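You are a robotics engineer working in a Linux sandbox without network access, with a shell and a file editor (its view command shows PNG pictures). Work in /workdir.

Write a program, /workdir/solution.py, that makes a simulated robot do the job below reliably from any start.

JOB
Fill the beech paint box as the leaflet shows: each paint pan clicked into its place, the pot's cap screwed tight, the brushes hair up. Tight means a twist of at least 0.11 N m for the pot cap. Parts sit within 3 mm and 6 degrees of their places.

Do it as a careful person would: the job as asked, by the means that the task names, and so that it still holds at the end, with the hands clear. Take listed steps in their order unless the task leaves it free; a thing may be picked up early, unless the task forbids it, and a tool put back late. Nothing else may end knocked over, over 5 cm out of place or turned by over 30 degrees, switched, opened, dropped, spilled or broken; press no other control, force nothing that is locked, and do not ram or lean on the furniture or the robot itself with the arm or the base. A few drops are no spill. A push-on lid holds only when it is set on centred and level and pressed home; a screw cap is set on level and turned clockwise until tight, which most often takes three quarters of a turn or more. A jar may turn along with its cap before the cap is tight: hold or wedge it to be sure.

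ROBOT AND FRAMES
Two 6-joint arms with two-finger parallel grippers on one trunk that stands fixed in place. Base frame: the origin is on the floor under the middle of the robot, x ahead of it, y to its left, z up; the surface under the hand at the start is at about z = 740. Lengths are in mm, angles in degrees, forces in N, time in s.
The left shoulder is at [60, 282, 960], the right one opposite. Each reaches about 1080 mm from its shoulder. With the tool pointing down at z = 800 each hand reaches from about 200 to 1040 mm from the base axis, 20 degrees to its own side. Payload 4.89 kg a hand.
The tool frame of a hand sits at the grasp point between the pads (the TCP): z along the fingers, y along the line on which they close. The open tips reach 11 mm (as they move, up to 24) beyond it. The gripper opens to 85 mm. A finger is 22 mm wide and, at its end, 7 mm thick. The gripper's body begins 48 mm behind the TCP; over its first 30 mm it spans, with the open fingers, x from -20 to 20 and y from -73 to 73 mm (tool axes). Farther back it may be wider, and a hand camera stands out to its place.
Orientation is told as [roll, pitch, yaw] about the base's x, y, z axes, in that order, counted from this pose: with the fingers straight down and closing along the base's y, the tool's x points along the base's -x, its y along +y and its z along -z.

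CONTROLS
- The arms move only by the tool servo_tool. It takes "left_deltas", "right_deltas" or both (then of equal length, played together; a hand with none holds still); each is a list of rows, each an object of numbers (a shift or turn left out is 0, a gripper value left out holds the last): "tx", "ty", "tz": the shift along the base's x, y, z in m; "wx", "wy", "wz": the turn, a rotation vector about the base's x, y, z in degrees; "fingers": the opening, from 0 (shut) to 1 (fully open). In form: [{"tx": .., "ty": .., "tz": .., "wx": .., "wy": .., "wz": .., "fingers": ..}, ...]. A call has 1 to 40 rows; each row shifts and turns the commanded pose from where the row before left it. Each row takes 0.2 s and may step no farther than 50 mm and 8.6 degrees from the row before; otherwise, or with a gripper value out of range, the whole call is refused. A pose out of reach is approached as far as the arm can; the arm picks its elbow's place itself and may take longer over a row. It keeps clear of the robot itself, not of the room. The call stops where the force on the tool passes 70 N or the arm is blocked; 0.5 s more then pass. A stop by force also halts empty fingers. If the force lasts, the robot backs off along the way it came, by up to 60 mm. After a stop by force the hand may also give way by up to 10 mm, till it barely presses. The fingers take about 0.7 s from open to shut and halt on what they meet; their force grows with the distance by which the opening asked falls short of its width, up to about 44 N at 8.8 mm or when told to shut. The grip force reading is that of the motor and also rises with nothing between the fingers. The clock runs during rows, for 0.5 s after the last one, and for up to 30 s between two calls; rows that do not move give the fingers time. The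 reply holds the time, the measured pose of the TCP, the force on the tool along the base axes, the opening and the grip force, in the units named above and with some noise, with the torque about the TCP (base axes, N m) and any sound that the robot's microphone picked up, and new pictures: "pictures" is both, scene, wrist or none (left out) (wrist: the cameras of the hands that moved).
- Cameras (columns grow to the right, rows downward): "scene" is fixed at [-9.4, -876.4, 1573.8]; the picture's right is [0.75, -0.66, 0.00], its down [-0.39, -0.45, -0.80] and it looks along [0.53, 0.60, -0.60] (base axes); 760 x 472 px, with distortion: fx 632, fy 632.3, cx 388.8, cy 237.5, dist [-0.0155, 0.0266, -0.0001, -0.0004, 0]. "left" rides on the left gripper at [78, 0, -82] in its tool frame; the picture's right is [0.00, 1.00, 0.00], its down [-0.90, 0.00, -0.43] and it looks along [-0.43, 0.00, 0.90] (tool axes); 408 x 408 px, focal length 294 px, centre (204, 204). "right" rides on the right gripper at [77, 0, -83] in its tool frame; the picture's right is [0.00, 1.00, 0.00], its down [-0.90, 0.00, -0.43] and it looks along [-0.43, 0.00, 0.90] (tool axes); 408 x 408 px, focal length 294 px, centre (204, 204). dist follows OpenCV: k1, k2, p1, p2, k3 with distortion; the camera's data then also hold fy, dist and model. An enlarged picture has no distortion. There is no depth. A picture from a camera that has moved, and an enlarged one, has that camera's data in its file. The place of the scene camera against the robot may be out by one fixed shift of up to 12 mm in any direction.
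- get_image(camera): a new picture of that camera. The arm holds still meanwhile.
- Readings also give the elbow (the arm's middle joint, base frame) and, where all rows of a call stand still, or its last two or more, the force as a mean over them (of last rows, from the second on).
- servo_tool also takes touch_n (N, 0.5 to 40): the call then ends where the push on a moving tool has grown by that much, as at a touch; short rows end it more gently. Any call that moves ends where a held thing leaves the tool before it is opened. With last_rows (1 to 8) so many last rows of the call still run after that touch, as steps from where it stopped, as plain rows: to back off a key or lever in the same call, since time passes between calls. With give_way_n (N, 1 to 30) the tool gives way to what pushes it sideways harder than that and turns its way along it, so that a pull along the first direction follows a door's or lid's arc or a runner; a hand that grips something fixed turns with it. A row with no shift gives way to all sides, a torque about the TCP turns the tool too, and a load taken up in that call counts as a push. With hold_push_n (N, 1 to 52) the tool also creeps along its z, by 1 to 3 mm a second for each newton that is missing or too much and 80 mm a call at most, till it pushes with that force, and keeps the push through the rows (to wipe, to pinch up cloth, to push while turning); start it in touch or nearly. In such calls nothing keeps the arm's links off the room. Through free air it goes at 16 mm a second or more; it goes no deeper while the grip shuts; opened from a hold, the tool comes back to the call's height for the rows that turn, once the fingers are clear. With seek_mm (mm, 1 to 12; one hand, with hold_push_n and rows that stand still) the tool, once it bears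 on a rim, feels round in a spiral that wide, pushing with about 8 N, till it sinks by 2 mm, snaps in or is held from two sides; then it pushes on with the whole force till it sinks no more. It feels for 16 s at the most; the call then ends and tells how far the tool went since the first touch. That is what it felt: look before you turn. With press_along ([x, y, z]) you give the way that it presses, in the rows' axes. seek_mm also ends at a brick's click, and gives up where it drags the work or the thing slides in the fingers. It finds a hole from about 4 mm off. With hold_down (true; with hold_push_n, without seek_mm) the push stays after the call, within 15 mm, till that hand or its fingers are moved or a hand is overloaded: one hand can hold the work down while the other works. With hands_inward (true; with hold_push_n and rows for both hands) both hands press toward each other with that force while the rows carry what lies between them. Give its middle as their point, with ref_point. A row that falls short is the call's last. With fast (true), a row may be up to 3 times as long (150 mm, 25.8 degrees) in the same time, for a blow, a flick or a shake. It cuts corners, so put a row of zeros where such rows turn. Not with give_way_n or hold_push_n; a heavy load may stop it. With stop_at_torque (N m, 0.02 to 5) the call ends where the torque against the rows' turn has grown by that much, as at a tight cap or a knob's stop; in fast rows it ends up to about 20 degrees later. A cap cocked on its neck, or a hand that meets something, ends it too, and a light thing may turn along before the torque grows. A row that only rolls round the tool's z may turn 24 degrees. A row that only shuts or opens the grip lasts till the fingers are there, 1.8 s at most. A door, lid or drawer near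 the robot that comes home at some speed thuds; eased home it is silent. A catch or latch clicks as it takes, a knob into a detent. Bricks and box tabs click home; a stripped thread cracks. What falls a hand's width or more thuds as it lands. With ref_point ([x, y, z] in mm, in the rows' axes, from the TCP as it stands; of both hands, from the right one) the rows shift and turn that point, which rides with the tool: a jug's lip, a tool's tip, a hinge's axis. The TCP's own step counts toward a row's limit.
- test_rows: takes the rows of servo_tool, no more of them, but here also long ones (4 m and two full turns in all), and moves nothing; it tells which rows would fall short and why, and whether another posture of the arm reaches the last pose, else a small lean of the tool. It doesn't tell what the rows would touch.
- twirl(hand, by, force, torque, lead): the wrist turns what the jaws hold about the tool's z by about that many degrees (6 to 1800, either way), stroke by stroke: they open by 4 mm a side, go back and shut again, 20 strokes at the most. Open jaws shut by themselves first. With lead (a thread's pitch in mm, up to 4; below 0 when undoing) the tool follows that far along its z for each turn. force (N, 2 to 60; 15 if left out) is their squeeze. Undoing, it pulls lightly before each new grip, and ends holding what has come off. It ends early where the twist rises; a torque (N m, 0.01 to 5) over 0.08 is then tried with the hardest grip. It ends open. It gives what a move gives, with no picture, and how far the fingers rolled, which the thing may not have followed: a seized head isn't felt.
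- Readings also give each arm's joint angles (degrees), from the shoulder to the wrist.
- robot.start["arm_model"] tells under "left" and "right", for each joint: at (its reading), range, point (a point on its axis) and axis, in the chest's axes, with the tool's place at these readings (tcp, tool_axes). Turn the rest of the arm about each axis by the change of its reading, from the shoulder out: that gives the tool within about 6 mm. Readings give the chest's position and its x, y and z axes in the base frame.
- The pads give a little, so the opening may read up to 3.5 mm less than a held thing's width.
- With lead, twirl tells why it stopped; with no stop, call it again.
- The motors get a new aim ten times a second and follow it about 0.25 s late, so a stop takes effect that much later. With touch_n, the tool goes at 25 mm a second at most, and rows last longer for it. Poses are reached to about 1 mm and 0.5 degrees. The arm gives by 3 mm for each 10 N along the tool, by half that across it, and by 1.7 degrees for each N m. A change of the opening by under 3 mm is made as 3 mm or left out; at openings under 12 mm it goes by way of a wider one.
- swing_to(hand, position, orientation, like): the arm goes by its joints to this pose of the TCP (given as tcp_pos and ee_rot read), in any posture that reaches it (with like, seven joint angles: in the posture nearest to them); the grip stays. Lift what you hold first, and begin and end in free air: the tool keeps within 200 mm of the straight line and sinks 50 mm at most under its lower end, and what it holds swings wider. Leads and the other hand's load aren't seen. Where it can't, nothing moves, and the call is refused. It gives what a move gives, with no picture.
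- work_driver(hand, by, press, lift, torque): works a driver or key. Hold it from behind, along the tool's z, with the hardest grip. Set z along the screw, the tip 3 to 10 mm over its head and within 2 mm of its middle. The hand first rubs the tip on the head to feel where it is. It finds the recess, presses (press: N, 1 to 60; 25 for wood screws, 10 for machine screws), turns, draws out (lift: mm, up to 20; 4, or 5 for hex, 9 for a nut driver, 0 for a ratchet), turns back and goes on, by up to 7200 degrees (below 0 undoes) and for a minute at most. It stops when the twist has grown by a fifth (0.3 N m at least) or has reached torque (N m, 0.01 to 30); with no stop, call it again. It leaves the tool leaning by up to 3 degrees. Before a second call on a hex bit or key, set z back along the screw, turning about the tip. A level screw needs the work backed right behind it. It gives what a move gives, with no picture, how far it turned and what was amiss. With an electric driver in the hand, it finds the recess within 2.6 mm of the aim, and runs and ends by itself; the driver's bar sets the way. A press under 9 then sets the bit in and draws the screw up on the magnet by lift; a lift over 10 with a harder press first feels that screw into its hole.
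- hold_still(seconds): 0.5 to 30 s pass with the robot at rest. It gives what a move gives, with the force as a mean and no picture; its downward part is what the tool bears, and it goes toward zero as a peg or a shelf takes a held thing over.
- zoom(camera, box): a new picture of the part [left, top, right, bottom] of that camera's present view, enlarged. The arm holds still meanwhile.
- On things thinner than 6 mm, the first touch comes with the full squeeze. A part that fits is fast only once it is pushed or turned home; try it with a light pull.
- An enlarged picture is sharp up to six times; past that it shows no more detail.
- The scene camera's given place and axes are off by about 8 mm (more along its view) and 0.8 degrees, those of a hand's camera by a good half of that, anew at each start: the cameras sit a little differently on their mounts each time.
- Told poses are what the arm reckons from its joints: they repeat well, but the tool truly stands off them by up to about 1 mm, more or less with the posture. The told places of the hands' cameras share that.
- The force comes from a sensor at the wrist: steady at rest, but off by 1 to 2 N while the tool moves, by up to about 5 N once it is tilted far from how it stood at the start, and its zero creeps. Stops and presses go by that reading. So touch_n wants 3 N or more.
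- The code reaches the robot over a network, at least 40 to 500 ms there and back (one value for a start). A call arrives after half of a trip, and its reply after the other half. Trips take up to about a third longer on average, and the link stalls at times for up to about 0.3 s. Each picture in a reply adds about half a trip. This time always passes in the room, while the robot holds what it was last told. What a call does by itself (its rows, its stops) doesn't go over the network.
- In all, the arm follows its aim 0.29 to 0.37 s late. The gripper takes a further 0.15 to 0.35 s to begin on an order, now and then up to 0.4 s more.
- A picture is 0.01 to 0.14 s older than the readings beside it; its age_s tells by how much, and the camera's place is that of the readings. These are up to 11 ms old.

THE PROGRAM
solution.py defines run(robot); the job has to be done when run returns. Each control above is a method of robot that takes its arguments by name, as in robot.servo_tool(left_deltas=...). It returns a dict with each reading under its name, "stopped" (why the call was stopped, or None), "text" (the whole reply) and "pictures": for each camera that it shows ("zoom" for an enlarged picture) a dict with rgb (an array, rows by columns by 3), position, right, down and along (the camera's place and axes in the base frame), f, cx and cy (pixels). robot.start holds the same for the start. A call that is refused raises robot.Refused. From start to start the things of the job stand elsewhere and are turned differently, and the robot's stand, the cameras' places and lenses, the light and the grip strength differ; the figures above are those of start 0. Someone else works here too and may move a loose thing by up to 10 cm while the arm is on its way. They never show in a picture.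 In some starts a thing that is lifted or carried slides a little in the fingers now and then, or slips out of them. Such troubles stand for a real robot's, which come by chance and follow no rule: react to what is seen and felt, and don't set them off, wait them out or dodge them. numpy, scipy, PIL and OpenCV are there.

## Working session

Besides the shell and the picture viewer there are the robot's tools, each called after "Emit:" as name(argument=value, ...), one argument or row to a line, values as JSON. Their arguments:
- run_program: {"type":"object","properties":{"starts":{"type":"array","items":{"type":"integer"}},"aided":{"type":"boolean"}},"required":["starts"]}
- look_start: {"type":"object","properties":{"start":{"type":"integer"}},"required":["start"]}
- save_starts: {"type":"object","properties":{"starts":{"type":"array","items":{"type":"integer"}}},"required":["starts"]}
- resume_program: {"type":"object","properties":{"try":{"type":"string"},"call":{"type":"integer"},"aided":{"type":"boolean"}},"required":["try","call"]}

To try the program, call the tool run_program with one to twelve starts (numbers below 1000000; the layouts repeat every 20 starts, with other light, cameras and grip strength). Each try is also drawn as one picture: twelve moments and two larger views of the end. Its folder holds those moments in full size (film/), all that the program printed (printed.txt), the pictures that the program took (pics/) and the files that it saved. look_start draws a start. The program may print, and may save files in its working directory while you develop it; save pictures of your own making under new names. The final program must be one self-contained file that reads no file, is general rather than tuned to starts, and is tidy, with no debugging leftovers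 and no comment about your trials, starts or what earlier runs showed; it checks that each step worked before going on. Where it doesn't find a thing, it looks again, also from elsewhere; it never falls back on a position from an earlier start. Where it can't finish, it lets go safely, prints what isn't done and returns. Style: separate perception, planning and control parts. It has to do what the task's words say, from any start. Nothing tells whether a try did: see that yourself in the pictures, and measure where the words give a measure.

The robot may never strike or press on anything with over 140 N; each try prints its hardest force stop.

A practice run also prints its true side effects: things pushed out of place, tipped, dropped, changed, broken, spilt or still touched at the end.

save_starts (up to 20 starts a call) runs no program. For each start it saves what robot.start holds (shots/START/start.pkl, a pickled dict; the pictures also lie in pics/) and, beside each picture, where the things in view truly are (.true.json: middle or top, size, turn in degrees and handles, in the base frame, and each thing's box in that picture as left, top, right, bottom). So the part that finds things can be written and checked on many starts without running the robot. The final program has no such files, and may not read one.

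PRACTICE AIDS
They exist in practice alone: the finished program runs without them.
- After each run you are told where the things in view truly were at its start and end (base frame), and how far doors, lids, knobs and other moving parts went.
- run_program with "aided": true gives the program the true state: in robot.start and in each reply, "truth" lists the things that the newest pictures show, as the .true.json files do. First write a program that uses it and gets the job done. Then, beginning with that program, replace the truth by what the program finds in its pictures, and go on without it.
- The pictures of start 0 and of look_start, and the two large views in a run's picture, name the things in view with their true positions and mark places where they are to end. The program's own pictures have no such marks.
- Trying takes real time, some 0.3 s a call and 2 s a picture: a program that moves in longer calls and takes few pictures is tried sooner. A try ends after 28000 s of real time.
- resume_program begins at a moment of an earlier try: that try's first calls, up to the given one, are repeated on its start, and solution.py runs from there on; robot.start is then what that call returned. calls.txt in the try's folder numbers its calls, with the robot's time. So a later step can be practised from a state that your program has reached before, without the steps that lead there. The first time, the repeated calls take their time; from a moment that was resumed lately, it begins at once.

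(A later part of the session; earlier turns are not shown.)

```bash
cd /workdir; cat dev/p4_planning.py
```

```text
# ======================================================================================
# Planning
# ======================================================================================

class Kinematics:
    """One arm's joints, from the model that the robot tells."""

    def __init__(self, start, side):
        model = start["arm_model"][side]
        chest = frame(start["chest position"], np.array(start["chest axes"]).T)
        self.live = np.array([np.any(axis) for axis in model["axis"]])
        self.zero = np.array(model["at"])[self.live]
        self.low, self.high = np.array(model["range"])[self.live].T
        self.points = apply(chest, model["point"])[self.live]
        self.axes = unit(np.array(model["axis"])[self.live] @ chest[:3, :3].T)
        tool_axes = Rotation.from_matrix(np.array(model["tool_axes"]).T).as_matrix()
        self.tool = chest @ frame(model["tcp"], tool_axes)

    def forward(self, joints):
        """The tool's pose, and a point on each joint's axis with its direction."""
        turn, shift = np.eye(3), np.zeros(3)
        points, axes = np.empty((6, 3)), np.empty((6, 3))
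        for i, angle in enumerate(joints - self.zero):
            points[i], axes[i] = turn @ self.points[i] + shift, turn @ self.axes[i]
            turn = turn @ rot(self.axes[i] * angle)
            shift = points[i] - turn @ self.points[i]
        return frame(shift, turn) @ self.tool, points, axes

    def follow(self, pose, joints):
        """The joint angles for a pose, carried on from nearby ones; None if out of reach."""
        joints = joints.copy()
        for _ in range(40):
            tool, points, axes = self.forward(joints)
            error = np.r_[(pose[:3, 3] - tool[:3, 3]) / 300,
                          np.radians(rotvec(pose[:3, :3] @ tool[:3, :3].T))]
            if np.abs(error).max() < 5e-4:
                return joints
            jacobian = np.r_[np.cross(axes, tool[:3, 3] - points).T / 300, axes.T]
            step = np.degrees(np.linalg.solve(jacobian.T @ jacobian + 1e-5 * np.eye(6),
                                              jacobian.T @ error))
            joints += step * min(1.0, 25 / np.abs(step).max())
            joints[2] = max(joints[2], self.low[2])
        return None

    def solve(self, pose):
        """The joint angles for a pose in the arm's usual posture; None if out of reach."""
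        joints = self.zero.copy()
        tool = self.forward(joints)[0]
        heading = rotvec(self.roll_between(tool, pose))[2]
        joints[5] += heading * np.sign(self.axes[5] @ self.tool[:3, 2])
        joints = self.follow(pose, joints)
        if joints is None:
            return None
        joints[5] = (joints[5] + 180) % 360 - 180
        return joints

    @staticmethod
    def roll_between(a, b):
        """The part of the turn from pose a to pose b that is a roll about the tool's z."""
        local = a[:3, :3].T @ b[:3, :3]
        roll = np.arctan2(local[1, 0] - local[0, 1], local[0, 0] + local[1, 1])
        return rot(Z * np.degrees(roll))

    def slack(self, joints):
        """How many degrees the joints stay from their ends and from a straight wrist."""
        if joints is None:
            return -np.inf
        ends = np.minimum(joints - self.low, self.high - joints)
        return min(ends.min(), joints[4] - 12, 168 - joints[4])


def skin_of(corners, spacing):
    """Points all over the block that holds these corners."""
    spans = list(zip(corners.min(0), corners.max(0)))
    points = block(*[np.linspace(a, b, int(np.ceil((b - a) / spacing)) + 1) for a, b in spans])
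    return points[(np.isclose(points, corners.min(0)) | np.isclose(points, corners.max(0))).any(1)]


@lru_cache(None)
def hand_skin(gap):
    """Points all over the hand, each with the distance that it has to keep from other things."""
    solids = hand_shape(gap).solids
    tips = np.vstack([skin_of(solid.corners, 6) for solid in solids[:4]])
    rest = np.vstack([skin_of(solid.corners, 12) for solid in solids[4:]]
                     + [skin_of(corners, 12) for corners in WRIST]
                     + [lathe(*[(40, z) for z in range(-170, -94, 15)], count=16)])
    return np.vstack([tips, rest]), np.r_[np.full(len(tips), 1.0), np.full(len(rest), 5.0)]


@dataclass
class World:
    """What is known to stand on the table."""
    things: list
    table: float = 740.0
    box: np.ndarray = None
    leaflet: np.ndarray = None
    brush_rests: dict = field(default_factory=dict)

    def move_box(self, pose):
        for thing in self.things:
            if thing.done:
                thing.pose = pose @ inverse(self.box) @ thing.pose
        self.box = pose

    def parts(self, *without):
        return [(thing.shape, thing.pose, 1.0) for thing in self.things
                if thing.pose is not None and thing not in without]

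    def fixtures(self):
        bodies = [(BOX, self.box, 0.0), (LEAFLET, self.leaflet, 8.0)]
        bodies += [(BRUSH_REST, pose, 0.5) for pose in self.brush_rests.values()]
        return [body for body in bodies if body[1] is not None]

    def obstacles(self, *without):
        return self.parts(*without) + self.fixtures() + [(TRUNK, frame(), 0.0)]

    def room(self, points, margins, bodies):
        """By how much the points keep more than their margins from the table and the bodies."""
        least = min(30.0, (points[:, 2] - self.table - margins).min())
        for shape, pose, margin in bodies:
            near = norm(points - apply(pose, shape.centre)) - margins < shape.radius + margin + least
            if near.any():
                local = apply(inverse(pose), points[near])
                for solid in shape.solids:
                    least = min(least, (solid.distance(local) - margins[near]).min() - margin)
        return least


def arm_points(kinematics, joints):
    """Points along the wrist and the forearm, which are some 55 mm thick around them."""
    tool, points, _ = kinematics.forward(joints)
    chain = [apply(tool, -170 * Z), apply(tool, -242 * Z), points[4], points[3], points[2]]
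    return np.vstack([np.linspace(a, b, 4) for a, b in zip(chain, chain[1:])])


def arm_bodies(kinematics, joints, gap):
    """The whole arm, as something to keep clear of or to look past."""
    tool, points, _ = kinematics.forward(joints)
    chain = [apply(tool, -140 * Z), apply(tool, -242 * Z), *points[4:0:-1]]
    ball = unit(block(*[(-1, 0, 1)] * 3))
    links = [Solid(np.vstack([a + radius * ball, b + radius * ball]))
             for a, b, radius in zip(chain, chain[1:], (50, 62, 62, 65, 80))]
    wrist = [Solid(apply(tool, corners)) for corners in WRIST]
    return [(Shape("arm", links + wrist), frame(), 0.0), (hand_shape(round(gap)), tool, 6.0)]


def room_for(world, kinematics, pose, joints, gap, bodies, load=None):
    """The room left around the arm, the hand and its load (points in the tool frame)."""
    points, margins = hand_skin(round(gap))
    if load is not None:
        points, margins = np.vstack([points, load]), np.r_[margins, np.ones(len(load))]
    links = arm_points(kinematics, joints)
    return world.room(np.vstack([apply(pose, points), links]),
                      np.r_[margins, np.full(len(links), 58.0)], bodies)


def reachable(world, kinematics, pose, gap, bodies, rise=0.0):
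    """The joints and the room at a pose that the arm can take and rise from; else None."""
    joints = kinematics.solve(pose)
    if kinematics.slack(joints) < 9:
        return None
    if rise and kinematics.slack(kinematics.follow(shifted(pose, Z * rise), joints)) < 7:
        return None
    ways = [0 * Z] + [way * part for way in (Z, -pose[:3, 2]) for part in (rise / 3, rise) if rise]
    room = min(room_for(world, kinematics, shifted(pose, way), joints, gap, bodies) for way in ways)
    return (joints, room) if room > 0 else None


# ---- Paths -------------------------------------------------------------------------------

ROW_SHIFT, ROW_TURN = 45.0, 8.0


def line(start, end, step=ROW_SHIFT):
    """Poses from after the start up to the end, each within a row of the one before."""
    shift, turn = end[:3, 3] - start[:3, 3], rotvec(end @ inverse(start))
    count = max(1, int(np.ceil(max(norm(shift) / step, norm(turn) / ROW_TURN))))
    return [frame(start[:3, 3] + shift * part, rot(turn * part) @ start[:3, :3])
            for part in np.arange(1, count + 1) / count]


def crossing(kinematics, corners, start, end, first, last):
    """Poses along the corners, turning from start to end as the joints would."""
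    lengths = np.r_[0, np.cumsum(norm(np.diff(corners, axis=0)) + 1e-6)]
    parts = np.linspace(0, 1, 13)
    turns = [kinematics.forward(first + (last - first) * part)[0][:3, :3] for part in parts]
    turns[0], turns[-1] = start[:3, :3], end[:3, :3]
    swept = np.r_[0, np.cumsum([norm(rotvec(b @ a.T)) + 1e-6 for a, b in zip(turns, turns[1:])])]
    count = int(np.ceil(max(lengths[-1] / ROW_SHIFT, swept[-1] / ROW_TURN)))
    shares = np.arange(1, count + 1) / count
    rotations = Slerp(swept / swept[-1], Rotation.from_matrix(turns))(shares).as_matrix()
    places = np.array([np.interp(shares * lengths[-1], lengths, axis) for axis in corners.T]).T
    return [frame(place, rotation) for place, rotation in zip(places, rotations)]


def plan_path(world, kinematics, start, joints, end, gap, bodies, load=None):
    """Up, across and down to the end: as low and as straight as the things in between allow."""
    last = kinematics.solve(end)
    if kinematics.slack(last) < 3:
        return None
    a, b = start[:3, 3], end[:3, 3]
    back = min(a[0], b[0], world.leaflet[0, 3] if world.leaflet is not None else 1e9)
    detours = [[]] + [[(max(420, back - extra), y) for y in ys] for extra in (0, 90, 200)
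                      for ys in ([(a[1] + b[1]) / 2], [a[1], b[1]])]
    ends = min(room_for(world, kinematics, pose, angles, gap, bodies, load)
               for pose, angles in ((start, joints), (end, last)))
    choices = product((0, 30, 70, 130), enumerate(detours))
    for lift, (_, detour) in sorted(choices, key=lambda choice: choice[0] + 35 * choice[1][0]):
        height = min(a[2], b[2]) + lift
        tops = [shifted(pose, Z * max(0, height - pose[2, 3])) for pose in (start, end)]
        corners = np.array([tops[0][:3, 3], *[(x, y, height) for x, y in detour], tops[1][:3, 3]])
        path = crossing(kinematics, corners, start, end, joints, last)
        if tops[0][2, 3] > a[2] + 1:
            path = line(start, tops[0]) + [tops[0]] + path
        if tops[1][2, 3] > b[2] + 1:
            path = path + [tops[1]] + line(tops[1], end)
        angles, before = joints, start
        for pose in path:
            angles = kinematics.follow(pose, angles)
            if kinematics.slack(angles) < 3 or any(
                    room_for(world, kinematics, each, angles, gap, bodies, load) < min(10, ends - 2)
                    for each in line(before, pose, 23)):
                break
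            before = pose
        else:
            return path
    return None


# ---- Grasps ------------------------------------------------------------------------------

HOVER = 45.0
LEANS = ((0,), (9, -9), (18, -18), (28, -28))


@dataclass
class Transfer:
    """One way to carry a thing: the arm, the tool's pose in the thing's frame, and the goal."""
    arm: object
    hold: np.ndarray
    width: float
    goal: np.ndarray
    home: bool

    @property
    def opening(self):
        return self.width + 11


def upward(pose):
    """The axis of a thing's own frame that points up most."""
    axis = np.argmax(abs(pose[2, :3]))
    return np.eye(3)[axis] * np.sign(pose[2, axis])


def closing_axes(shape, ups):
    """The directions along which the jaws can hold the thing both where it lies and where it goes."""
    if abs(ups[0] @ ups[1]) < 0.5:
        axes = [np.cross(*ups)]
    elif shape.period:
        axes = [axis for axis in np.eye(3) if abs(axis @ ups[0]) < 0.5]
    elif abs(ups[0][2]) > 0.5:
        axes = [rot(Z * yaw) @ X for yaw in range(0, 180, 30)]
    else:
        axes = [np.cross(Z, ups[0])]
    return [sign * axis for axis in axes for sign in (1, -1)]


def holds(shape, ups, floors, lean):
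    """The tool's poses in the thing's frame, with the widths held.

    In both of the thing's poses the finger tips stay that far (floors) above its bottom.
    """
    point = shape.centre if shape.grasp is None else shape.grasp
    for closing in closing_axes(shape, ups):
        along = rot(closing * lean) @ -unit(ups[0] + ups[1])
        across = np.cross(closing, along)
        depth = min(8.0, *[(point @ up - shape.bottom(up) - 11 * abs(across @ up) - floor)
                           / -(along @ up) for up, floor in zip(ups, floors)])
        width = np.ptp(shape.corners @ closing)
        if depth + np.ptp(shape.corners @ along) / 2 > 2:
            yield frame(point + along * (depth - tip_reach(width)),
                        np.c_[across, closing, along]), width


def best_transfer(world, arms, thing, pose, goals, floor, home, leans=LEANS):
    """The handiest way to carry the thing from the pose to one of the goals, or None."""
    shape, ups = thing.shape, (upward(pose), upward(goals[0]))
    if ups[0] @ ups[1] < -0.5:
        return None
    lowest = apply(pose, shape.corners)[:, 2].min() - world.table
    floors = (2.5 - lowest if lowest > 8 and shape.slender else 2.5, floor)
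    others, known = world.obstacles(thing), {}

    def rate(arm, tool, gap):
        key = arm.side, tuple(np.round(tool[:3] * [10, 10, 10, 1]).ravel())
        if key not in known:
            known[key] = reachable(world, arm.kinematics, tool, gap, others, HOVER)
        return known[key]

    for tier in leans:
        options = []
        for arm, lean in product(arms, tier):
            for hold, width in holds(shape, ups, floors, lean):
                pick = rate(arm, pose @ hold, width + 11)
                for goal in goals if pick else ():
                    place = rate(arm, goal @ hold, width + 7)
                    if place:
                        slack = min(arm.kinematics.slack(end[0]) for end in (pick, place))
                        cost = (abs(pick[0] - place[0]).max() + abs(pick[0] - arm.joints).max() / 2
                                + 8 * max(0, 30 - slack) + (0 if arm.busy else 80) - 4 * width)
                        options.append((cost, Transfer(arm, hold, width, goal, home)))
        if options:
            return min(options, key=lambda option: option[0])[1]
    return None


def transfer_home(world, arms, thing, pose, leans=LEANS):
    shape = thing.shape
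    if upward(pose)[2] < 0.5 and not shape.slender:
        return None
    goals = [world.box @ thing.home @ turned(Z * yaw) for yaw in range(0, 360, shape.period or 20)]
    floor = 2.5 if shape is CAP else thing.depth + 1.7
    return best_transfer(world, arms, thing, pose, goals, floor, True, leans)


def nearest_home(world, thing):
    """The thing's place in the box, turned about its z as like its present pose as may be."""
    home, period = world.box @ thing.home, thing.shape.period
    yaw = yaw_of(inverse(home) @ thing.pose)
    return home @ turned(Z * (period * round(yaw / period) if period else yaw))


def free_places(world, thing):
    """Places on the table that both arms reach, with room around them; the nearest first."""
    bodies, places = world.obstacles(thing), []
    reach = thing.shape.radius + 45
    for x, y in product(range(380, 700, 30), range(-330, 331, 30)):
        place = np.array([x, y, world.table + 3.0])
        around = np.vstack([circle(radius, 0, count=12) for radius in (0, reach / 2, reach)]) + place
        if world.room(around + 5 * Z, np.zeros(len(around)), bodies) > 6:
            places.append(place - 3 * Z)
    return sorted(places, key=lambda place: norm(place - thing.pose[:3, 3])
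                  + 1.5 * norm(place - world.box[:3, 3]) + abs(place[1]))


def plan_transfer(world, arms, thing):
    """Straight home if that can be done; else to a free place from which it is easier."""
    shape, up = thing.shape, upward(thing.pose)
    for leans in (LEANS[:2], LEANS[2:]):
        direct = transfer_home(world, arms, thing, thing.pose, leans)
        if direct:
            return direct
        next_up = up if shape.slender else X if up[2] < -0.5 else Z
        for place in free_places(world, thing)[:12:3]:
            goals = [shape.resting(next_up, place, yaw) for yaw in range(0, 360, 30)]
            if up[2] > -0.5:
                goals = [goal for goal in goals
                         if transfer_home(world, arms, thing, goal, leans[:1] if leans[0] == (0,) else LEANS)]
            relay = goals and best_transfer(world, arms, thing, thing.pose, goals, 2.5, False)
            if relay:
                return relay
    return None


# ---- Viewpoints --------------------------------------------------------------------------

def hand_pose(position, roll=0.0, pitch=0.0, yaw=0.0):
    turn = Rotation.from_euler("xyz", [roll, pitch, yaw], degrees=True).as_matrix()
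    return frame(position, turn @ FINGERS_DOWN)


def aimed(eye, pose, target, distance):
    """The pose, moved so that the target is seen a little above the picture's middle."""
    seen = apply(pose @ eye.mount, unit(np.array([0, -0.12, 1])) * distance)
    return shifted(pose, target - seen)


def viewpoints(world, arm, target, distance, angles):
    """Those of the (roll, pitch, yaw) from which the arm can safely look at the target."""
    bodies = world.obstacles()
    for roll, pitch, yaw in angles:
        lean = turned(Z * yaw) @ hand_pose((0, 0, 0), roll, pitch)
        pose = aimed(arm.eye, lean, target, distance)
        found = reachable(world, arm.kinematics, pose, 85, bodies)
        if found and found[1] > 20:
            yield pose, found[0]


def varied_viewpoints(world, arm, target, count):
    """Viewpoints turned as far from each other as can be, in the order of the wrist's roll."""
    angles = product((-18, 0, 18), (0, 25, 42), range(-140, 141, 35))
    options = list(viewpoints(world, arm, target, 310, angles))
    chosen = [min(options, key=lambda option: abs(option[1] - arm.joints).max())]

    def difference(a, b):
        return min(90, norm(rotvec(a @ inverse(b)))) + 2 * angle_between(a[:3, 2], b[:3, 2])

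    while len(chosen) < count:
        chosen.append(max(options, key=lambda option: min(
            difference(option[0], other[0]) for other in chosen)))
    return [pose for pose, joints in sorted(chosen, key=lambda option: option[1][5])]


def stereo_viewpoints(world, arms, thing):
    """An arm, and two poses from which it sees the thing well from different sides."""
    middle, options = apply(thing.pose, thing.shape.centre), []
    long_way = thing.pose[:3, 2] * thing.shape.slender
    for arm in arms:
        angles = product((-22, 0, 22), (0, 25, 42), range(-135, 136, 45))
        views = [(pose, joints, unit((pose @ arm.eye.mount)[:3, 3] - middle))
                 for pose, joints in viewpoints(world, arm, middle, 270, angles)]
        for first, second in product(views, views):
            spread = angle_between(*(np.cross(view[2], long_way) if long_way.any() else view[2]
                                     for view in (first, second)))
            cost = (abs(first[1] - arm.joints).max() + abs(first[1] - second[1]).max()
                    + (0 if arm.busy else 80) - 8 * min(spread, 45)
                    + 150 * sum(abs(view[2] @ long_way) for view in (first, second)))
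            options.append((cost, arm, (first[0], second[0])))
    return min(options, key=lambda option: option[0])[1:]


def witness_viewpoints(world, arm, holder, target):
    """Where the arm sees the target past the holder's hand, and across that hand's own view."""
    holding = arm_bodies(holder.kinematics, holder.joints, holder.gap)
    keep_off = [(shape, pose, 60.0) for shape, pose, _ in holding]
    screens = holding + world.obstacles(holder.thing)
    sight = target - (holder.pose @ holder.eye.mount)[:3, 3]
    around = circle(9, 0, count=6) + target
    options = []
    for distance in (330, 430, 530):
        angles = product((-25, 0, 25), (0, 20, 40, 55), range(-150, 151, 30))
        for pose, joints in viewpoints(world, arm, target, distance, angles):
            camera = (pose @ arm.eye.mount)[:3, 3]
            across = norm(np.cross(unit(sight), unit(target - camera)))
            seen = 1 - hidden(camera, around, screens).mean()
            cost = distance / 1000 + abs(joints - arm.joints).max() / 500 - across - 2 * seen
            options.append((cost, pose, joints))
    for _, pose, joints in sorted(options, key=lambda option: option[0]):
        if room_for(world, arm.kinematics, pose, joints, 85, keep_off) > 0:
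            yield pose


def overview_poses(side, again):
    """High poses from which a hand sees its half of the table; other ones when looking again."""
    sign, shift = (1 if side == "left" else -1), 70 * (again % 2)
    return [hand_pose((x - shift, sign * (y - shift), 1045), pitch=pitch) for x, y, pitch in
            ((640, 450, 25), (640, 150, 25), (780, 150, 0), (780, 450, 0))]


def parking_pose(side):
    return hand_pose((400, 480 if side == "left" else -480, 1020))
```

```bash
cd /workdir; cat dev/p5_control.py
```

```text
# ======================================================================================
# Control
# ======================================================================================

OPEN = 85.0


class Trouble(Exception):
    """A step did not work out; it may be tried again."""


class Arm:
    """One arm with its gripper and camera."""

    def __init__(self, robot, side):
        self.robot, self.side = robot, side
        self.kinematics = Kinematics(robot.start, side)
        self.busy = True    # not parked
        self.table = None   # the table's height as this arm reckons it
        self.thing = None   # what it holds, and that thing's pose in the tool frame
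        self.held = None
        self.read(robot.start)
        picture = robot.start["pictures"][side]
        self.eye = Eye(inverse(self.pose) @ camera_pose(picture))
        self.wide = Picture(picture, self.eye, self.gap)

    def read(self, reply):
        self.pose = hand_pose(reply[self.side + "_tcp_pos"], *reply[self.side + "_ee_rot"])
        self.joints = np.array(reply[self.side + "_joint angles"])[self.kinematics.live]
        self.gap = reply[self.side + "_finger_gap"]
        self.stopped, self.heard = reply["stopped"] or "", str(reply.get("heard", ""))
        if self.thing:
            self.thing.pose = self.pose @ self.held

    def hold(self, thing, pose):
        self.thing, self.held, thing.pose = thing, inverse(self.pose) @ pose, pose

    def send(self, rows, **options):
        self.read(self.robot.servo_tool(**{self.side + "_deltas": rows}, **options))
        if self.thing and "left the tool" in self.stopped:
            raise Trouble("it slipped out of the fingers")

    def move(self, poses, gap=None, **options):
        """Goes through the poses; unless it is feeling its way, it has to arrive."""
        rows = []
        for before, after in zip([self.pose, *poses], poses):
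            step = np.r_[(after[:3, 3] - before[:3, 3]) / 1000, rotvec(after @ inverse(before))]
            rows.append(dict(zip(("tx", "ty", "tz", "wx", "wy", "wz"), map(float, step))))
        if gap is not None:
            rows[0]["fingers"] = float(gap / OPEN)
        for first in range(0, len(rows), 40):
            self.send(rows[first:first + 40], **options)
            if self.stopped:
                break
        miss = inverse(self.pose) @ poses[-1]
        if not options and (norm(miss[:3, 3]) > 8 or norm(rotvec(miss)) > 4):
            raise Trouble("the arm did not get where it was sent")

    def go(self, pose, gap=None):
        self.move(line(self.pose, pose), gap)

    def feel(self, pose, force=4.0, step=4.0):
        """Goes slowly toward the pose; tells whether it met something."""
        self.move(line(self.pose, pose, step), touch_n=force)
        return bool(self.stopped)

    def fingers(self, gap):
        self.send([{"fingers": float(gap / OPEN)}])

    def look(self, point=None, width=None):
        """A picture of the whole view, or of a field of that width around the point."""
        size = self.wide.size
        middle, half = size / 2, size[0] / 2
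        if point is not None:
            local = apply(inverse(self.pose @ self.eye.mount @ self.eye.error), point)
            half = np.clip(self.wide.focus * width / 2 / local[2], half / 6, half)
            middle = np.clip(middle + self.wide.focus * local[:2] / local[2], half, size - half)
        box = [float(edge) for edge in (*(middle - half), *(middle + half))]
        reply = self.robot.zoom(camera=self.side, box=box)
        return Picture(reply["pictures"]["zoom"], self.eye, self.gap)

    def bodies(self, margin=0.0):
        return [(shape, pose, own + margin)
                for shape, pose, own in arm_bodies(self.kinematics, self.joints, self.gap)]

    @property
    def load(self):
        """Points on what it holds, in the tool frame."""
        if self.thing is None:
            return None
        return apply(self.held, skin_of(self.thing.shape.corners, 12))


class Mover:
    """Takes the arms from place to place without touching anything."""

    def __init__(self, world, arms):
        self.world, self.arms = world, arms

    def other(self, arm):
        return self.arms[arm is self.arms[0]]

    def travel(self, arm, pose, gap=None):
        widest = arm.gap if gap is None else max(gap, arm.gap)
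        bodies = self.world.obstacles(arm.thing) + self.other(arm).bodies(25.0)
        path = plan_path(self.world, arm.kinematics, arm.pose, arm.joints, pose, widest, bodies,
                         arm.load)
        if path is None:
            raise Trouble("there is no clear way for the arm")
        arm.busy = True
        arm.move(path, gap)

    def park(self, arm):
        if arm.busy:
            self.travel(arm, parking_pose(arm.side))
            arm.busy = False

    def send(self, arm, pose, gap=None):
        """Gets the other arm out of the way, and this one to the pose."""
        self.park(self.other(arm))
        self.travel(arm, pose, gap)


class Scout:
    """Moves the cameras about to learn where everything is."""

    def __init__(self, world, mover):
        self.world, self.mover, self.arms = world, mover, mover.arms
        self.sweeps = 0

    def sweep(self):
        """Takes each arm in turn over its half of the table, with a picture from each stop."""
        self.sweeps += 1
        for arm in sorted(self.arms, key=lambda arm: not arm.busy):
            if arm.thing is None:
                poses = overview_poses(arm.side, self.sweeps // 3)
                for pose in poses[::1 if apart(poses[0], arm.pose) < apart(poses[-1], arm.pose) else -1]:
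                    self.mover.send(arm, pose, OPEN)
                    yield arm, arm.look()

    def survey(self):
        world, pictures = self.world, []
        for arm in self.arms:
            arm.go(hand_pose((*arm.pose[:2, 3], max(1045, arm.pose[2, 3]))))
        for _ in range(4):
            pictures += [picture for _, picture in self.sweep()]
            world.box = find_box(pictures, world.table)
            world.leaflet = find_leaflet(pictures, world.table)
            if world.box is not None and world.leaflet is not None:
                break
        else:
            raise Trouble("the paint box or its leaflet is not to be seen")
        for arm in sorted(self.arms, key=lambda arm: not arm.busy):
            self.calibrate(arm)
        world.table = np.mean([arm.table for arm in self.arms])
        world.leaflet = find_leaflet(pictures, world.table)
        self.take_stock()

    def view_box(self, arm):
        """Fits the box to what the arm sees from afar; None if it is not about where it was."""
        world = self.world
        wide = arm.look()
        poses = [world.box @ turned(Z * yaw) for yaw in range(-6, 7, 2)]
        _, pose = search(wide, BOX, poses, 25, 2.5, [wide.hand])
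        spread, bodies = (15, 15, 5, 1, 1, 4), world.parts()
        pose = fit([wide], BOX, pose, (5, 3, 2), spread, bodies).pose
        pictures = [wide] + [arm.look(apply(pose, (x, 0, BOARD_TOP)), 190) for x in (-55, 55)]
        result = fit(pictures, BOX, pose, (1.5, 0.8, 0.5), spread, bodies)
        return result if result.support > 0.5 else None

    def calibrate(self, arm):
        """Learns the camera's true mounting from views of the box, and its height by a touch."""
        world = self.world
        for _ in range(3):
            views = []
            for pose in varied_viewpoints(world, arm, apply(world.box, BOX.centre), 5):
                self.mover.send(arm, pose, OPEN)
                result = self.view_box(arm)
                if result is None:
                    self.find_box_again()
                    break
                views.append(agreed_matches(result))
            else:
                box = level((*result.pose[:2, 3], world.table), yaw_of(result.pose))
                box, disagreement = calibrate(arm.eye, views, box, 3.0)
                world.box = level(box[:3, 3], yaw_of(box))
                if disagreement < 4:
                    box = level((*box[:2, 3], self.touch_board(arm)), yaw_of(box))
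                    if abs(box[2, 3] - world.box[2, 3]) < 5:
                        world.box = calibrate(arm.eye, views, box, 0.4)[0]
                    arm.table = world.box[2, 3]
                    return
        raise Trouble("the cameras cannot be calibrated")

    def touch_board(self, arm):
        """The table's height, from a touch of the shut fingers on the box's bare wood."""
        world = self.world
        spot = apply(world.box, (47, -8, BOARD_TOP + tip_reach(0)))
        poses = [hand_pose(spot + 22 * Z, yaw=yaw) for yaw in range(-150, 151, 30)]
        options = [(reachable(world, arm.kinematics, pose, 0, world.obstacles()), pose)
                   for pose in poses]
        _, above = min([(abs(found[0] - arm.joints).max(), pose) for found, pose in options if found],
                       key=lambda option: option[0])
        self.mover.send(arm, above, 0)
        arm.feel(shifted(above, -30 * Z))
        height = arm.pose[2, 3] - tip_reach(0) - BOARD_TOP
        arm.go(shifted(above, 30 * Z))
        return height

    def find_box_again(self):
        for _ in range(3):
            box = find_box([picture for _, picture in self.sweep()], self.world.table)
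            if box is not None:
                self.world.move_box(box)
                return
        raise Trouble("the paint box is not to be seen")

    def notice(self, arm, picture, things, bodies, tumbled=False):
        """Zooms in on whatever in the picture the bodies don't explain, to see what it is."""
        world, found = self.world, []
        shapes = list({thing.shape: None for thing in things if not thing.shape.slender})

        def explained(point):
            return any(norm(apply(seen.pose, seen.shape.centre) - point) < 14 for seen in found)

        def keep(candidates):
            for seen in candidates:
                if seen.quality > 0.42 and assign([seen], things):
                    found.append(seen)
                    return

        for brush in things:
            if brush.shape.slender:
                for middle, yaw in long_patches(picture, brush.tint, arm.table + BRUSH_HEIGHT, bodies):
                    keep([recognise_brush(arm.look(middle, 200), brush, middle, yaw, [])])
        bodies = bodies + [(seen.shape, seen.pose, 22 if not tumbled else 3) for seen in found]
        for spot, size in strange_spots(picture, world.table, world.box, bodies) if shapes else ():
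            if size < 90 and not explained(spot):
                keep(recognise(arm.look(spot, 100), spot, shapes, arm.table, [], tumbled))
        return found

    def take_stock(self):
        """Sweeps the table for the things whose places are not known."""
        world, found = self.world, []
        wanted = [thing for thing in world.things if thing.pose is None]
        for arm, picture in self.sweep():
            known = [(shape, pose, 5.0) for shape, pose, _ in world.parts()]
            known += [(seen.shape, seen.pose, 22 if seen.shape.slender else 5) for seen in found]
            found += self.notice(arm, picture, wanted,
                                 known + [(BOX, world.box, 5), (LEAFLET, world.leaflet, 5)])
            if len(assign(found, wanted)) == len(wanted):
                break
        for thing, seen in assign(found, wanted):
            self.record(thing, seen.pose)

    def record(self, thing, pose):
        thing.pose = pose
        if thing.shape.slender:
            self.examine(thing)
            if thing.pose[2, 3] > self.world.table + 10:
                along = thing.pose[:3, 2]
                self.world.brush_rests[thing.name] = level(
                    (*thing.pose[:2, 3], self.world.table), np.degrees(np.arctan2(along[1], along[0])))

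    def examine(self, thing):
        """Measures a thing's height and tilt as well, by looking at it from two sides."""
        shape, middle = thing.shape, apply(thing.pose, thing.shape.centre)
        arm, poses = stereo_viewpoints(self.world, self.arms, thing)
        pictures = []
        for pose in poses:
            self.mover.send(arm, pose, OPEN)
            pictures.append(arm.look(middle, 2 * shape.radius + 40))
        pose = fit(pictures, shape, thing.pose, (4, 3, 2, 1.2, 0.8), (6, 6, 6, 5, 5, 5),
                   self.world.parts(thing)).pose
        thing.pose = pose
```

```bash
cd /workdir; cat dev/p6_job.py; cat dev/debug.py dev/exp2.py dev/exp4.py dev/lib.py dev/t17.py
```

```text
class Gauge:
    """Measures from close by: the thing to be taken, the thing held, and its place in the box."""

    def __init__(self, world, mover):
        self.world, self.mover = world, mover

    def lying(self, arm, thing):
        """The thing's pose, if it still lies about where it was seen; else None."""
        shape, pose = thing.shape, thing.pose
        lowest = apply(pose, shape.corners)[:, 2].min()
        if abs(lowest - arm.table) < 3:
            pose = shifted(pose, Z * (arm.table - lowest))
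        middle = apply(pose, shape.centre)
        turns = (0, -4, 4, -8, 8) if shape.period else (0, -2, 2) if shape.slender else (0,)
        seen = sighting(arm.look(middle, 2 * shape.radius + 30), shape,
                        [swivelled(pose, middle, Z * turn) for turn in turns], 7,
                        (5, 5, 0.5, 0.3, 0.3, 6), self.world.parts(thing), 0.5)
        log('lying', thing.name, round(seen.quality, 2), seen.tint, P6(inverse(pose) @ seen.pose))
        return seen.pose if seen.quality > 0.42 and assign([seen], [thing]) else None

    def box(self, arm, pictures, bodies, rough):
        """The box's pose as this arm sees it, if it stands about where it was; else None."""
        pose = self.world.box
        if rough:
            poses = [pose @ turned(Z * yaw) for yaw in (0, -2, 2, -4, 4)]
            pose = search(pictures[0], BOX, poses, 12, 1.5, [pictures[0].hand, *bodies])[1]
        prior = level((*pose[:2, 3], arm.table), yaw_of(pose))
        result = fit(pictures, BOX, pose, (3, 2, 1, 0.5) if rough else (1, 0.5),
                     (10, 10, 0.8, 0.15, 0.15, 4), bodies, prior)
        log('box', round(result.support, 2), round(result.length), P6(inverse(self.world.box) @ result.pose))
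        return result.pose if result.support > 0.45 else None

    def grip(self, arm, thing):
        """Measures the thing between the fingers while it still lies on its support."""
        shape, pose = thing.shape, thing.pose
        pose = shifted(pose, -arm.pose[:3, 1] * apply(inverse(arm.pose) @ pose, shape.centre)[1])
        if not shape.slender:
            picture = arm.look(apply(pose, shape.centre), 2 * shape.radius + 12)
            seen = sighting(picture, shape, [pose], 3, (2, 2, 0.5, 0.2, 0.2, 2), [], 0.35)
            log('grip', round(seen.quality, 2), P6(inverse(pose) @ seen.pose), P6(inverse(arm.pose) @ seen.pose))
            pose = seen.pose if seen.quality > 0.42 else pose
        arm.hold(thing, pose)

    def load(self, arm, rough):
        """Measures the box, and tells whether the held thing still sits in the fingers as it did."""
        world, thing = self.world, arm.thing
        shape = thing.shape
        foot, seat = thing.pose[:3, 3], apply(world.box @ thing.home, Z * thing.depth)
        width = norm(foot - seat) + 2 * min(shape.radius, 30) + 25
        pictures = [arm.look(), arm.look((foot + seat) / 2 + 5 * Z, width)]
        box = self.box(arm, pictures, world.parts(), rough)
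        if box is None:
            raise Trouble("the box is gone")
        world.move_box(box)
        bodies = world.parts(thing)
        score, pose = search(pictures[1], shape, [thing.pose], 6, 0.35, [pictures[1].hand])
        result = fit(pictures[1:], shape, pose, (0.7, 0.5), (2, 1, 0.6, 0.5, 2, 0.5), bodies,
                     thing.pose, arm.pose[:3, :3])
        shift = arm.pose[:3, :3].T @ (apply(result.pose, shape.centre) - apply(thing.pose, shape.centre))
        turn = arm.pose[:3, :3].T @ rotvec(result.pose @ inverse(thing.pose))
        log('load', round(score, 2), round(result.support, 2), round(result.length), shift, turn)
        return norm(shift) < 0.8 and norm(turn) < 2 and result.support > 0.5

    def witness(self, arm):
        """Measures the held thing with both hands' cameras, tied together by the box."""
        world, thing, other = self.world, arm.thing, self.mover.other(arm)
        shape = thing.shape
        middle = apply(thing.pose, shape.centre)
        if not other.busy:
            for pose in witness_viewpoints(world, other, arm, apply(thing.pose, 4 * Z)):
                try:
                    self.mover.travel(other, pose, OPEN)
                    break
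                except Trouble:
                    continue
        screens = arm.bodies(1.0)
        far = [other.look(apply(world.box, BOX.centre), 300),
               other.look(middle - 12 * Z, 2 * shape.radius + 50)]
        box = self.box(other, far, world.parts() + screens, True)
        if box is None:
            raise Trouble("the other hand cannot see the box")
        for picture in far:
            picture.told = world.box @ inverse(box) @ picture.told
            picture.screens = screens
        near = [arm.look(apply(thing.pose, 15 * Z), 80)]
        result = fit(near + far[1:], shape, thing.pose, (4, 2.5, 1.5, 0.8, 0.5), (6, 1, 6, 1.5, 12, 1.5),
                     world.parts(thing), axes=arm.pose[:3, :3])
        log('witness', round(result.support, 2), [round(m.length) for m in result.matches], P6(inverse(thing.pose) @ result.pose))
        arm.hold(thing, result.pose)

    def seated(self, arm, thing):
        """Whether the thing is seen to sit in its place."""
        world, shape = self.world, thing.shape
        home = nearest_home(world, thing)
        picture = arm.look(apply(home, shape.centre), 2 * shape.radius + 25)
        result = fit([picture], shape, home, (2, 1.2, 0.7), (3, 3, 0.5, 2, 2, 4),
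                     world.parts(thing) + [(BOX, world.box, -0.5)] * shape.slender)
        log('seated', round(result.support, 2), round(result.length), P6(inverse(home) @ result.pose), colour_of(picture, shape, result.pose))
        return True


class Handler:
    """Takes things up and puts them down."""

    def __init__(self, world, mover, scout):
        self.world, self.mover, self.scout = world, mover, scout
        self.gauge = Gauge(world, mover)

    def approach(self, thing):
        """Brings a hand over the thing, and makes sure that it lies there."""
        for _ in range(4):
            transfer = plan_transfer(self.world, self.mover.arms, thing)
            if transfer is None:
                raise Trouble("no hand can take it")
            arm, expected = transfer.arm, thing.pose
            log('plan', thing.name, arm.side, transfer.home, P6(transfer.hold), transfer.width)
            self.mover.send(arm, shifted(expected @ transfer.hold, Z * HOVER), transfer.opening)
            thing.pose = self.gauge.lying(arm, thing)
            if thing.pose is None:
                raise Trouble("it is not where it was")
            if apart(expected, thing.pose) < 3:
                return transfer
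        raise Trouble("it does not keep its place")

    def take(self, thing):
        transfer = self.approach(thing)
        arm, grasp = transfer.arm, thing.pose @ transfer.hold
        arm.go(shifted(grasp, Z * 22))
        if arm.feel(grasp):
            arm.go(shifted(grasp, Z * HOVER))
            raise Trouble("the fingers met something")
        arm.fingers(0)
        brief(arm, 'gripped')
        if not -4.5 < arm.gap - transfer.width < 2:
            arm.fingers(transfer.opening)
            arm.go(shifted(grasp, Z * HOVER))
            raise Trouble("the fingers did not get hold of it")
        self.gauge.grip(arm, thing)
        arm.go(shifted(arm.pose, Z * HOVER))
        return transfer

    def let_go(self, arm):
        thing, arm.thing = arm.thing, None
        arm.fingers(arm.gap + 9)
        arm.go(arm.pose @ frame(-Z * HOVER))

    def set_down(self, transfer):
        arm = transfer.arm
        pose = transfer.goal @ inverse(arm.held)
        self.mover.send(arm, shifted(pose, Z * HOVER))
        arm.go(shifted(pose, Z * 15))
        arm.feel(shifted(pose, -8 * Z))
        brief(arm, 'set down')
        self.let_go(arm)

    def line_up(self, arm, height, witness):
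        """Brings the held thing to that height right over its seat."""
        thing = arm.thing
        for attempt in range(4):
            above = shifted(nearest_home(self.world, thing), Z * (thing.depth + height))
            miss = inverse(above) @ thing.pose
            log('miss', P6(miss))
            if attempt and norm(miss[:2, 3]) < 0.35 and norm(rotvec(miss)) < 1:
                return
            pose = above @ inverse(arm.held)
            arm.move(line(arm.pose, shifted(pose, 5 * Z)) + [pose])
            self.gauge.load(arm, False)
            if witness:
                self.gauge.witness(arm)

    def put_home(self, transfer):
        arm, thing = transfer.arm, transfer.arm.thing
        self.mover.send(arm, shifted(transfer.goal @ inverse(arm.held), Z * HOVER))
        witness = not self.gauge.load(arm, True) or thing.shape.slender
        if witness:
            self.gauge.witness(arm)
        for attempt in range(3):
            self.line_up(arm, 3, witness)
            start = arm.pose
            arm.feel(shifted(start, -Z * (thing.depth + 3 + 15)), step=3)
            height = (inverse(self.world.box @ thing.home) @ thing.pose)[2, 3]
            brief(arm, f'touch at {height:.1f}')
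            if height < thing.depth - 1.2:
                break
            arm.go(shifted(start, 2 * Z))
            self.gauge.load(arm, True)
        else:
            raise Trouble("it does not go in")
        if thing.shape is PAN:
            arm.feel(shifted(arm.pose, -25 * Z), 24, 2)
            brief(arm, 'press')
            if 'snap' not in arm.heard:
                arm.feel(shifted(arm.pose, -30 * Z), 38, 2)
                brief(arm, 'press2')
        if thing.shape is CAP:
            self.screw(arm)
        self.let_go(arm)
        self.gauge.seated(self.mover.other(arm) if thing.shape.slender else arm, thing)
        thing.pose, thing.done = nearest_home(self.world, thing), True

    def screw(self, arm):
        for _ in range(3):
            arm.read(arm.robot.twirl(hand=arm.side, by=900, force=20, torque=0.18, lead=3))
            brief(arm, 'twirl'); log(arm.reply['text'][-600:])
            if 'torque' in arm.stopped or 'twist' in arm.stopped: break


# ---- development only ----
import pickle as _pk, time as _tm, traceback as _tb
np.set_printoptions(precision=2,suppress=True,linewidth=200)
PICS=[]; TAG=['']
def P6(T): return np.r_[T[:3,3],rotvec(T)]
_look=Arm.look
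def _look2(self,point=None,width=None):
    p=_look(self,point,width); p.index=len(PICS)
    PICS.append(dict(rgb=p.rgb.astype(np.uint8),told=p.told,f=p.told_focus,centre=p.centre,gap=p.gap,side=self.side,mount=self.eye.mount,error=self.eye.error,scale=self.eye.scale,doubt=self.eye.doubt,tag=TAG[0],tcp=self.pose,point=point,held=self.held,thing=self.thing and self.thing.name,box=WORLD[0].box if WORLD else None))
    return p
Arm.look=_look2
WORLD=[]
_winit=World.__init__
def _winit2(self,*a,**k): _winit(self,*a,**k); WORLD[:]=[self]
World.__init__=_winit2
CLOCK=[0,None]
_read=Arm.read
def _read2(self,reply):
    _read(self,reply); CLOCK[0]=reply['clock']; CLOCK[1]=reply; self.reply=reply
Arm.read=_read2
def log(*a): print(f'[{CLOCK[0]:.0f}s p{len(PICS)}]',*a,flush=True)
def brief(arm,tag=''):
    r=arm.reply; s=arm.side
    log(tag,r[s+'_tcp_pos'],r[s+'_ee_rot'],'F',r[s+'_wrist_force'],'M',r[s+'_moment'],'gap',r[s+'_finger_gap'],r[s+'_grip_force'],'|',(r['stopped'] or '')[:90],{k:v for k,v in r.items() if not k.startswith(('left','right','chest','clock','text','pictures','truth','stopped','arm_model'))})
def dump():
    w=WORLD[0]
    _pk.dump(dict(pics=PICS,box=w.box,leaflet=w.leaflet,table=w.table,things={t.name:t.pose for t in w.things}),open('data.pkl','wb'))
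_recb=recognise_brush
def recognise_brush(*a):
    s=_recb(*a); log('recb',s.shape.kind,round(s.quality,2),s.tint,apply(s.pose,s.shape.centre),s.pose[:3,2]); return s
ORDER=list(range(18))
def run(robot):
    world=World(things_in_order()); arms=[Arm(robot,s) for s in ('left','right')]
    mover=Mover(world,arms); scout=Scout(world,mover); h=Handler(world,mover,scout)
    try:
        scout.survey()
        log('tables',[a.table for a in arms],'cpu',_tm.process_time())
        for t in world.things[12:]: log(t.name,None if t.pose is None else (apply(t.pose,t.shape.centre),t.pose[:3,2]))
        for i in ORDER:
            t=world.things[i]; TAG[0]=t.name
            for k in range(4):
                try:
                    if t.pose is None: scout.take_stock()
                    if t.pose is None: break
                    tr=h.take(t)
                    if tr.home: h.put_home(tr); break
                    h.set_down(tr)
                except Trouble as e:
                    log('TROUBLE',t.name,e)
                    for a in arms:
                        brief(a)
                        if a.thing:
                            if 'slipped' not in str(e): return
                            a.thing=None; a.fingers(OPEN); a.go(shifted(a.pose,Z*60)); a.look()
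                    t.pose=None
        for a in arms: mover.park(a)
        log('cpu',_tm.process_time())
    except Exception: _tb.print_exc()
    finally: dump()
def run(robot):
    world=World(things_in_order())
    try: print(list(robot.start['pictures']))
    except Exception as e: print(e)
    arm=Arm.__new__(Arm); arm.robot=robot; arm.side='right'; arm.thing=None
    class K: live=np.array([1,1,0,1,1,1,1],bool)
    arm.kinematics=K; arm.read(robot.start); brief(arm); print(arm.joints)
    p=arm.pose; yaw=yaw_of(p@frame(rotation=FINGERS_DOWN))
    def b(tag):
        r=arm.reply; print(tag,r['right_tcp_pos'],r['right_ee_rot'],'F',r['right_wrist_force'],'M',r['right_moment'],'gap',r['right_finger_gap'],'j6',arm.joints[5],(r['stopped'] or '')[:150],r.get('heard',''))
    arm.go(hand_pose(p[:3,3]+[0,0,4],yaw=yaw)); 
    a=arm.joints[5]
    arm.send([dict(wz=(160+a)/10*1.0)]*10 if (160+a)/10<24 else [dict(wz=20)]*10); b('wound')
    arm.feel(shifted(arm.pose,-25*Z),step=2); b('touch')
    for stroke in range(3):
        for k in range(10):
            arm.send([dict(wz=-15)]*2,hold_push_n=6,stop_at_torque=0.15); b(f'turn {stroke} {k}')
            if 'torque' in arm.stopped: break
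        else:
            arm.fingers(45); arm.send([dict(wz=20)]*15); arm.fingers(0); b('regrip'); continue
        break
    for t in (0.2,0.25,0.3):
        arm.send([dict(wz=-2)]*12,hold_push_n=20,stop_at_torque=t); b(f'tight {t}')
import sys,glob,pickle,time,json,re
sys.path.insert(0,'/workdir/dev')
for _f in sorted(glob.glob('/workdir/dev/p[0-9]_*.py')): exec(compile(open(_f).read(),_f,'exec'))
from show import montage
np.set_printoptions(precision=2,suppress=True,linewidth=170)
def overlay(pic,items,sc=1.0,bodies=(),matches=()):
    im=cv2.resize(pic.rgb.astype(np.uint8),None,fx=sc,fy=sc,interpolation=cv2.INTER_CUBIC)
    for shape,pose in items:
        _,px,n,l=visible_edges(pic,shape,pose,[pic.hand,*bodies])
        for u in ((px+.5)*sc-.5).round().astype(int): cv2.circle(im,tuple(map(int,u)),1,(255,0,0),-1) if sc>1.3 else cv2.line(im,tuple(map(int,u)),tuple(map(int,u)),(255,0,0))
    for m in matches:
        if m.picture is pic:
            for u,w in zip(((m.pixels+.5)*sc-.5).round().astype(int),m.weights):
                if w>0: cv2.line(im,tuple(map(int,u)),tuple(map(int,u)),(0,255,0))
    return im
def told_mount(start,side):
    T=frame(start[side+'_tcp_pos'],Rotation.from_euler('xyz',start[side+'_ee_rot'],degrees=True).as_matrix()@FINGERS_DOWN)
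    return inverse(T)@camera_pose(start['pictures'][side])
def load_start(s): return pickle.load(open(f'/workdir/shots/{s%20}/start.pkl','rb'))
def truths(s):
    out={}
    for f in glob.glob(f'/workdir/shots/{s%20}/pics/*.true.json'):
        d=json.load(open(f)); d=d if isinstance(d,list) else d.get('things',d)
        for t in d: out[t['name']]=t
    return out
def P6(T): return np.r_[T[:3,3],rotvec(T)]
def load_run(name):
    D=pickle.load(open(f'/workdir/runs/{name}/data.pkl','rb')); out=[]
    for d in D['pics']:
        T=d['told']; e=Eye(d['mount'],d['error'],d['scale'],d['doubt'])
        p=Picture(dict(rgb=d['rgb'],position=T[:3,3],right=T[:3,0],down=T[:3,1],along=T[:3,2],f=d['f'],cx=d['centre'][0]+.5,cy=d['centre'][1]+.5),e,d['gap'])
        p.d=d; p.tag=d['tag']; out.append(p)
    return D,out
SH={t.name:t.shape for t in things_in_order()}
exec(open('dev/lib.py').read())
D,P=load_run(sys.argv[1]); ims=[];lab=[]
for i in eval(sys.argv[2]):
    p=P[i]; d=p.d; items=[(BOX,d['box'])]; bod=[]
    if d['thing']:
        pose=d['tcp']@d['held']; items.append((SH[d['thing']],pose))
    ims.append(overlay(p,items,float(sys.argv[4]) if len(sys.argv)>4 else 1.0)); lab.append(f'{i} {p.tag}')
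montage(ims,int(sys.argv[3]),'viz/m.png',1,labels=lab); print(P[i].rgb.shape)
```

View /workdir/start0/pics/000_scene.png

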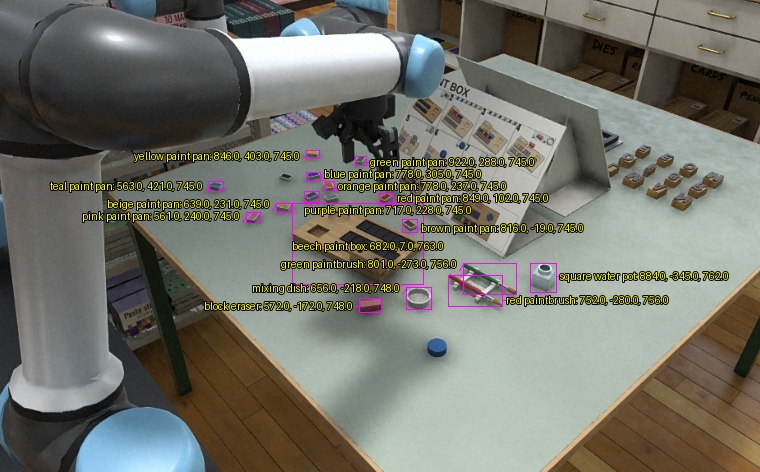

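```bash
cd /workdir; grep -n "TROUBLE" -B3 -A6 runs/010_start0/printed.txt | cut -c1-220 | head -70; python3 dev/t17.py 010_start0 "[178,179,180,249,250,251,252,247]" 4 0.8; nproc; free -g
```

```text
176-[450s p177] lying teal pan 0.84 [ 0.41 -1.1  -0.41] [-0.45 -0.18  0.59  0.01 -0.14 -0.12]
177-[456s p177] gripped [563.7, 420.6, 768.7] [0.0, -0.3, 27.8] F [-0.1, 0.8, 0.9] M [-0.13, -0.03, 0.02] gap 30.1 43.9 |  {}
178-[456s p178] grip 0.71 [-0.09 -0.32  0.31 -0.   -0.03  0.11] [  -0.23   -0.32   27.89    0.19 -179.93    0.  ]
179:[461s p178] TROUBLE teal pan it slipped out of the fingers
180-[461s p178]  [632.9, 229.7, 821.7] [0.2, -0.5, -12.2] F [0.2, 0.4, 0.4] M [-0.08, 0.03, 0.03] gap 0.0 33.3 | stopped in row 6 (left hand): the held thing left the tool; the commanded pose is now the  {}
181-[464s p179]  [399.7, -479.5, 1020.1] [0.2, 0.2, 0.2] F [0.4, 0.2, 0.3] M [-0.04, 0.07, 0.0] gap 85.1 0.0 |  {}
182-[467s p181] plan teal pan left True [  0.    0.   28.4   0.  180.    0. ] 29.9
183-[471s p182] lying teal pan 0.83 [ 0.37 -1.02 -0.45] [-0.11 -0.35  0.59  0.   -0.15 -0.07]
184-[477s p182] gripped [606.0, 316.2, 769.2] [0.2, -0.1, 8.9] F [0.0, 0.3, 0.5] M [-0.07, -0.02, 0.01] gap 30.1 44.1 |  {}
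185-[477s p183] grip 0.72 [-0.32 -0.25  0.18 -0.   -0.05 -0.37] [  0.49  -0.26  28.51  -0.04 179.95   0.25]
--
277-[657s p248] lying black pan 0.84 [-0.07 -0.02 -0.99] [-0.46 -0.04  0.52  0.01 -0.12 -0.09]
278-[663s p248] gripped [721.4, 342.0, 768.7] [-0.1, 0.1, 18.5] F [0.3, 0.3, 0.8] M [-0.03, 0.03, 0.03] gap 30.1 43.3 |  {}
279-[663s p249] grip 0.73 [-0.36 -0.21  0.41 -0.   -0.05  0.01] [  0.84  -0.2   27.86  -0.05 179.76  -0.19]
280:[667s p249] TROUBLE black pan it slipped out of the fingers
281-[667s p249]  [721.6, 245.4, 819.4] [0.2, 0.1, -11.4] F [0.0, 0.6, 0.3] M [-0.09, -0.01, -0.01] gap 0.0 35.6 | stopped in row 5 (left hand): the held thing left the tool; the commanded pose is now the  {}
282-[671s p250]  [399.6, -479.5, 1020.0] [0.2, 0.0, 0.0] F [-0.2, -0.1, 0.2] M [0.01, -0.03, 0.02] gap 85.1 0.0 |  {}
283-[699s p262] plan eraser right True [  0.     0.    30.76 180.    -0.     0.  ] 18.0
284-[703s p263] lying eraser 0.77 [-0.31  0.4   0.02] [-0.12  1.28  0.22  0.01  0.   -0.09]
285-[709s p263] gripped [572.5, -172.2, 770.5] [-0.2, 0.4, -28.6] F [0.0, 0.1, 1.0] M [-0.02, 0.0, 0.02] gap 16.3 43.7 |  {}
286-[709s p264] grip 0.52 [-0.12 -0.45 -0.04 -0.01 -0.    0.39] [  0.54   0.47  30.51 179.87  -0.22   0.6 ]
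--
420-[928s p326] lying red brush 0.69 [-0.53  0.86 -0.69] [-0.37  0.03  0.8  -0.06  0.06 -0.  ]
421-[934s p326] gripped [752.6, -274.8, 768.5] [-2.0, 36.2, -85.1] F [0.6, -0.2, 1.3] M [-0.09, 0.06, 0.07] gap 8.3 44.1 |  {}
422-[941s p328] box 0.08 833 [-14.31   7.54   0.38  -0.04  -0.02   5.14]
423:[941s p328] TROUBLE red brush the box is gone
424-[941s p328]  [399.1, 479.9, 1020.5] [-0.4, 0.2, 0.1] F [0.8, 0.2, 0.4] M [-0.03, 0.1, 0.0] gap 84.8 0.1 |  {}
425-[941s p328]  [645.8, -93.2, 866.0] [0.6, -54.1, -99.1] F [1.3, 0.6, -0.5] M [-0.08, 0.1, -0.14] gap 8.3 43.8 |  {}
(408, 408, 3)
2
               total        used        free      shared  buff/cache   available
Mem:               3           0           3           0           0           3
Swap:              0           0           0
```

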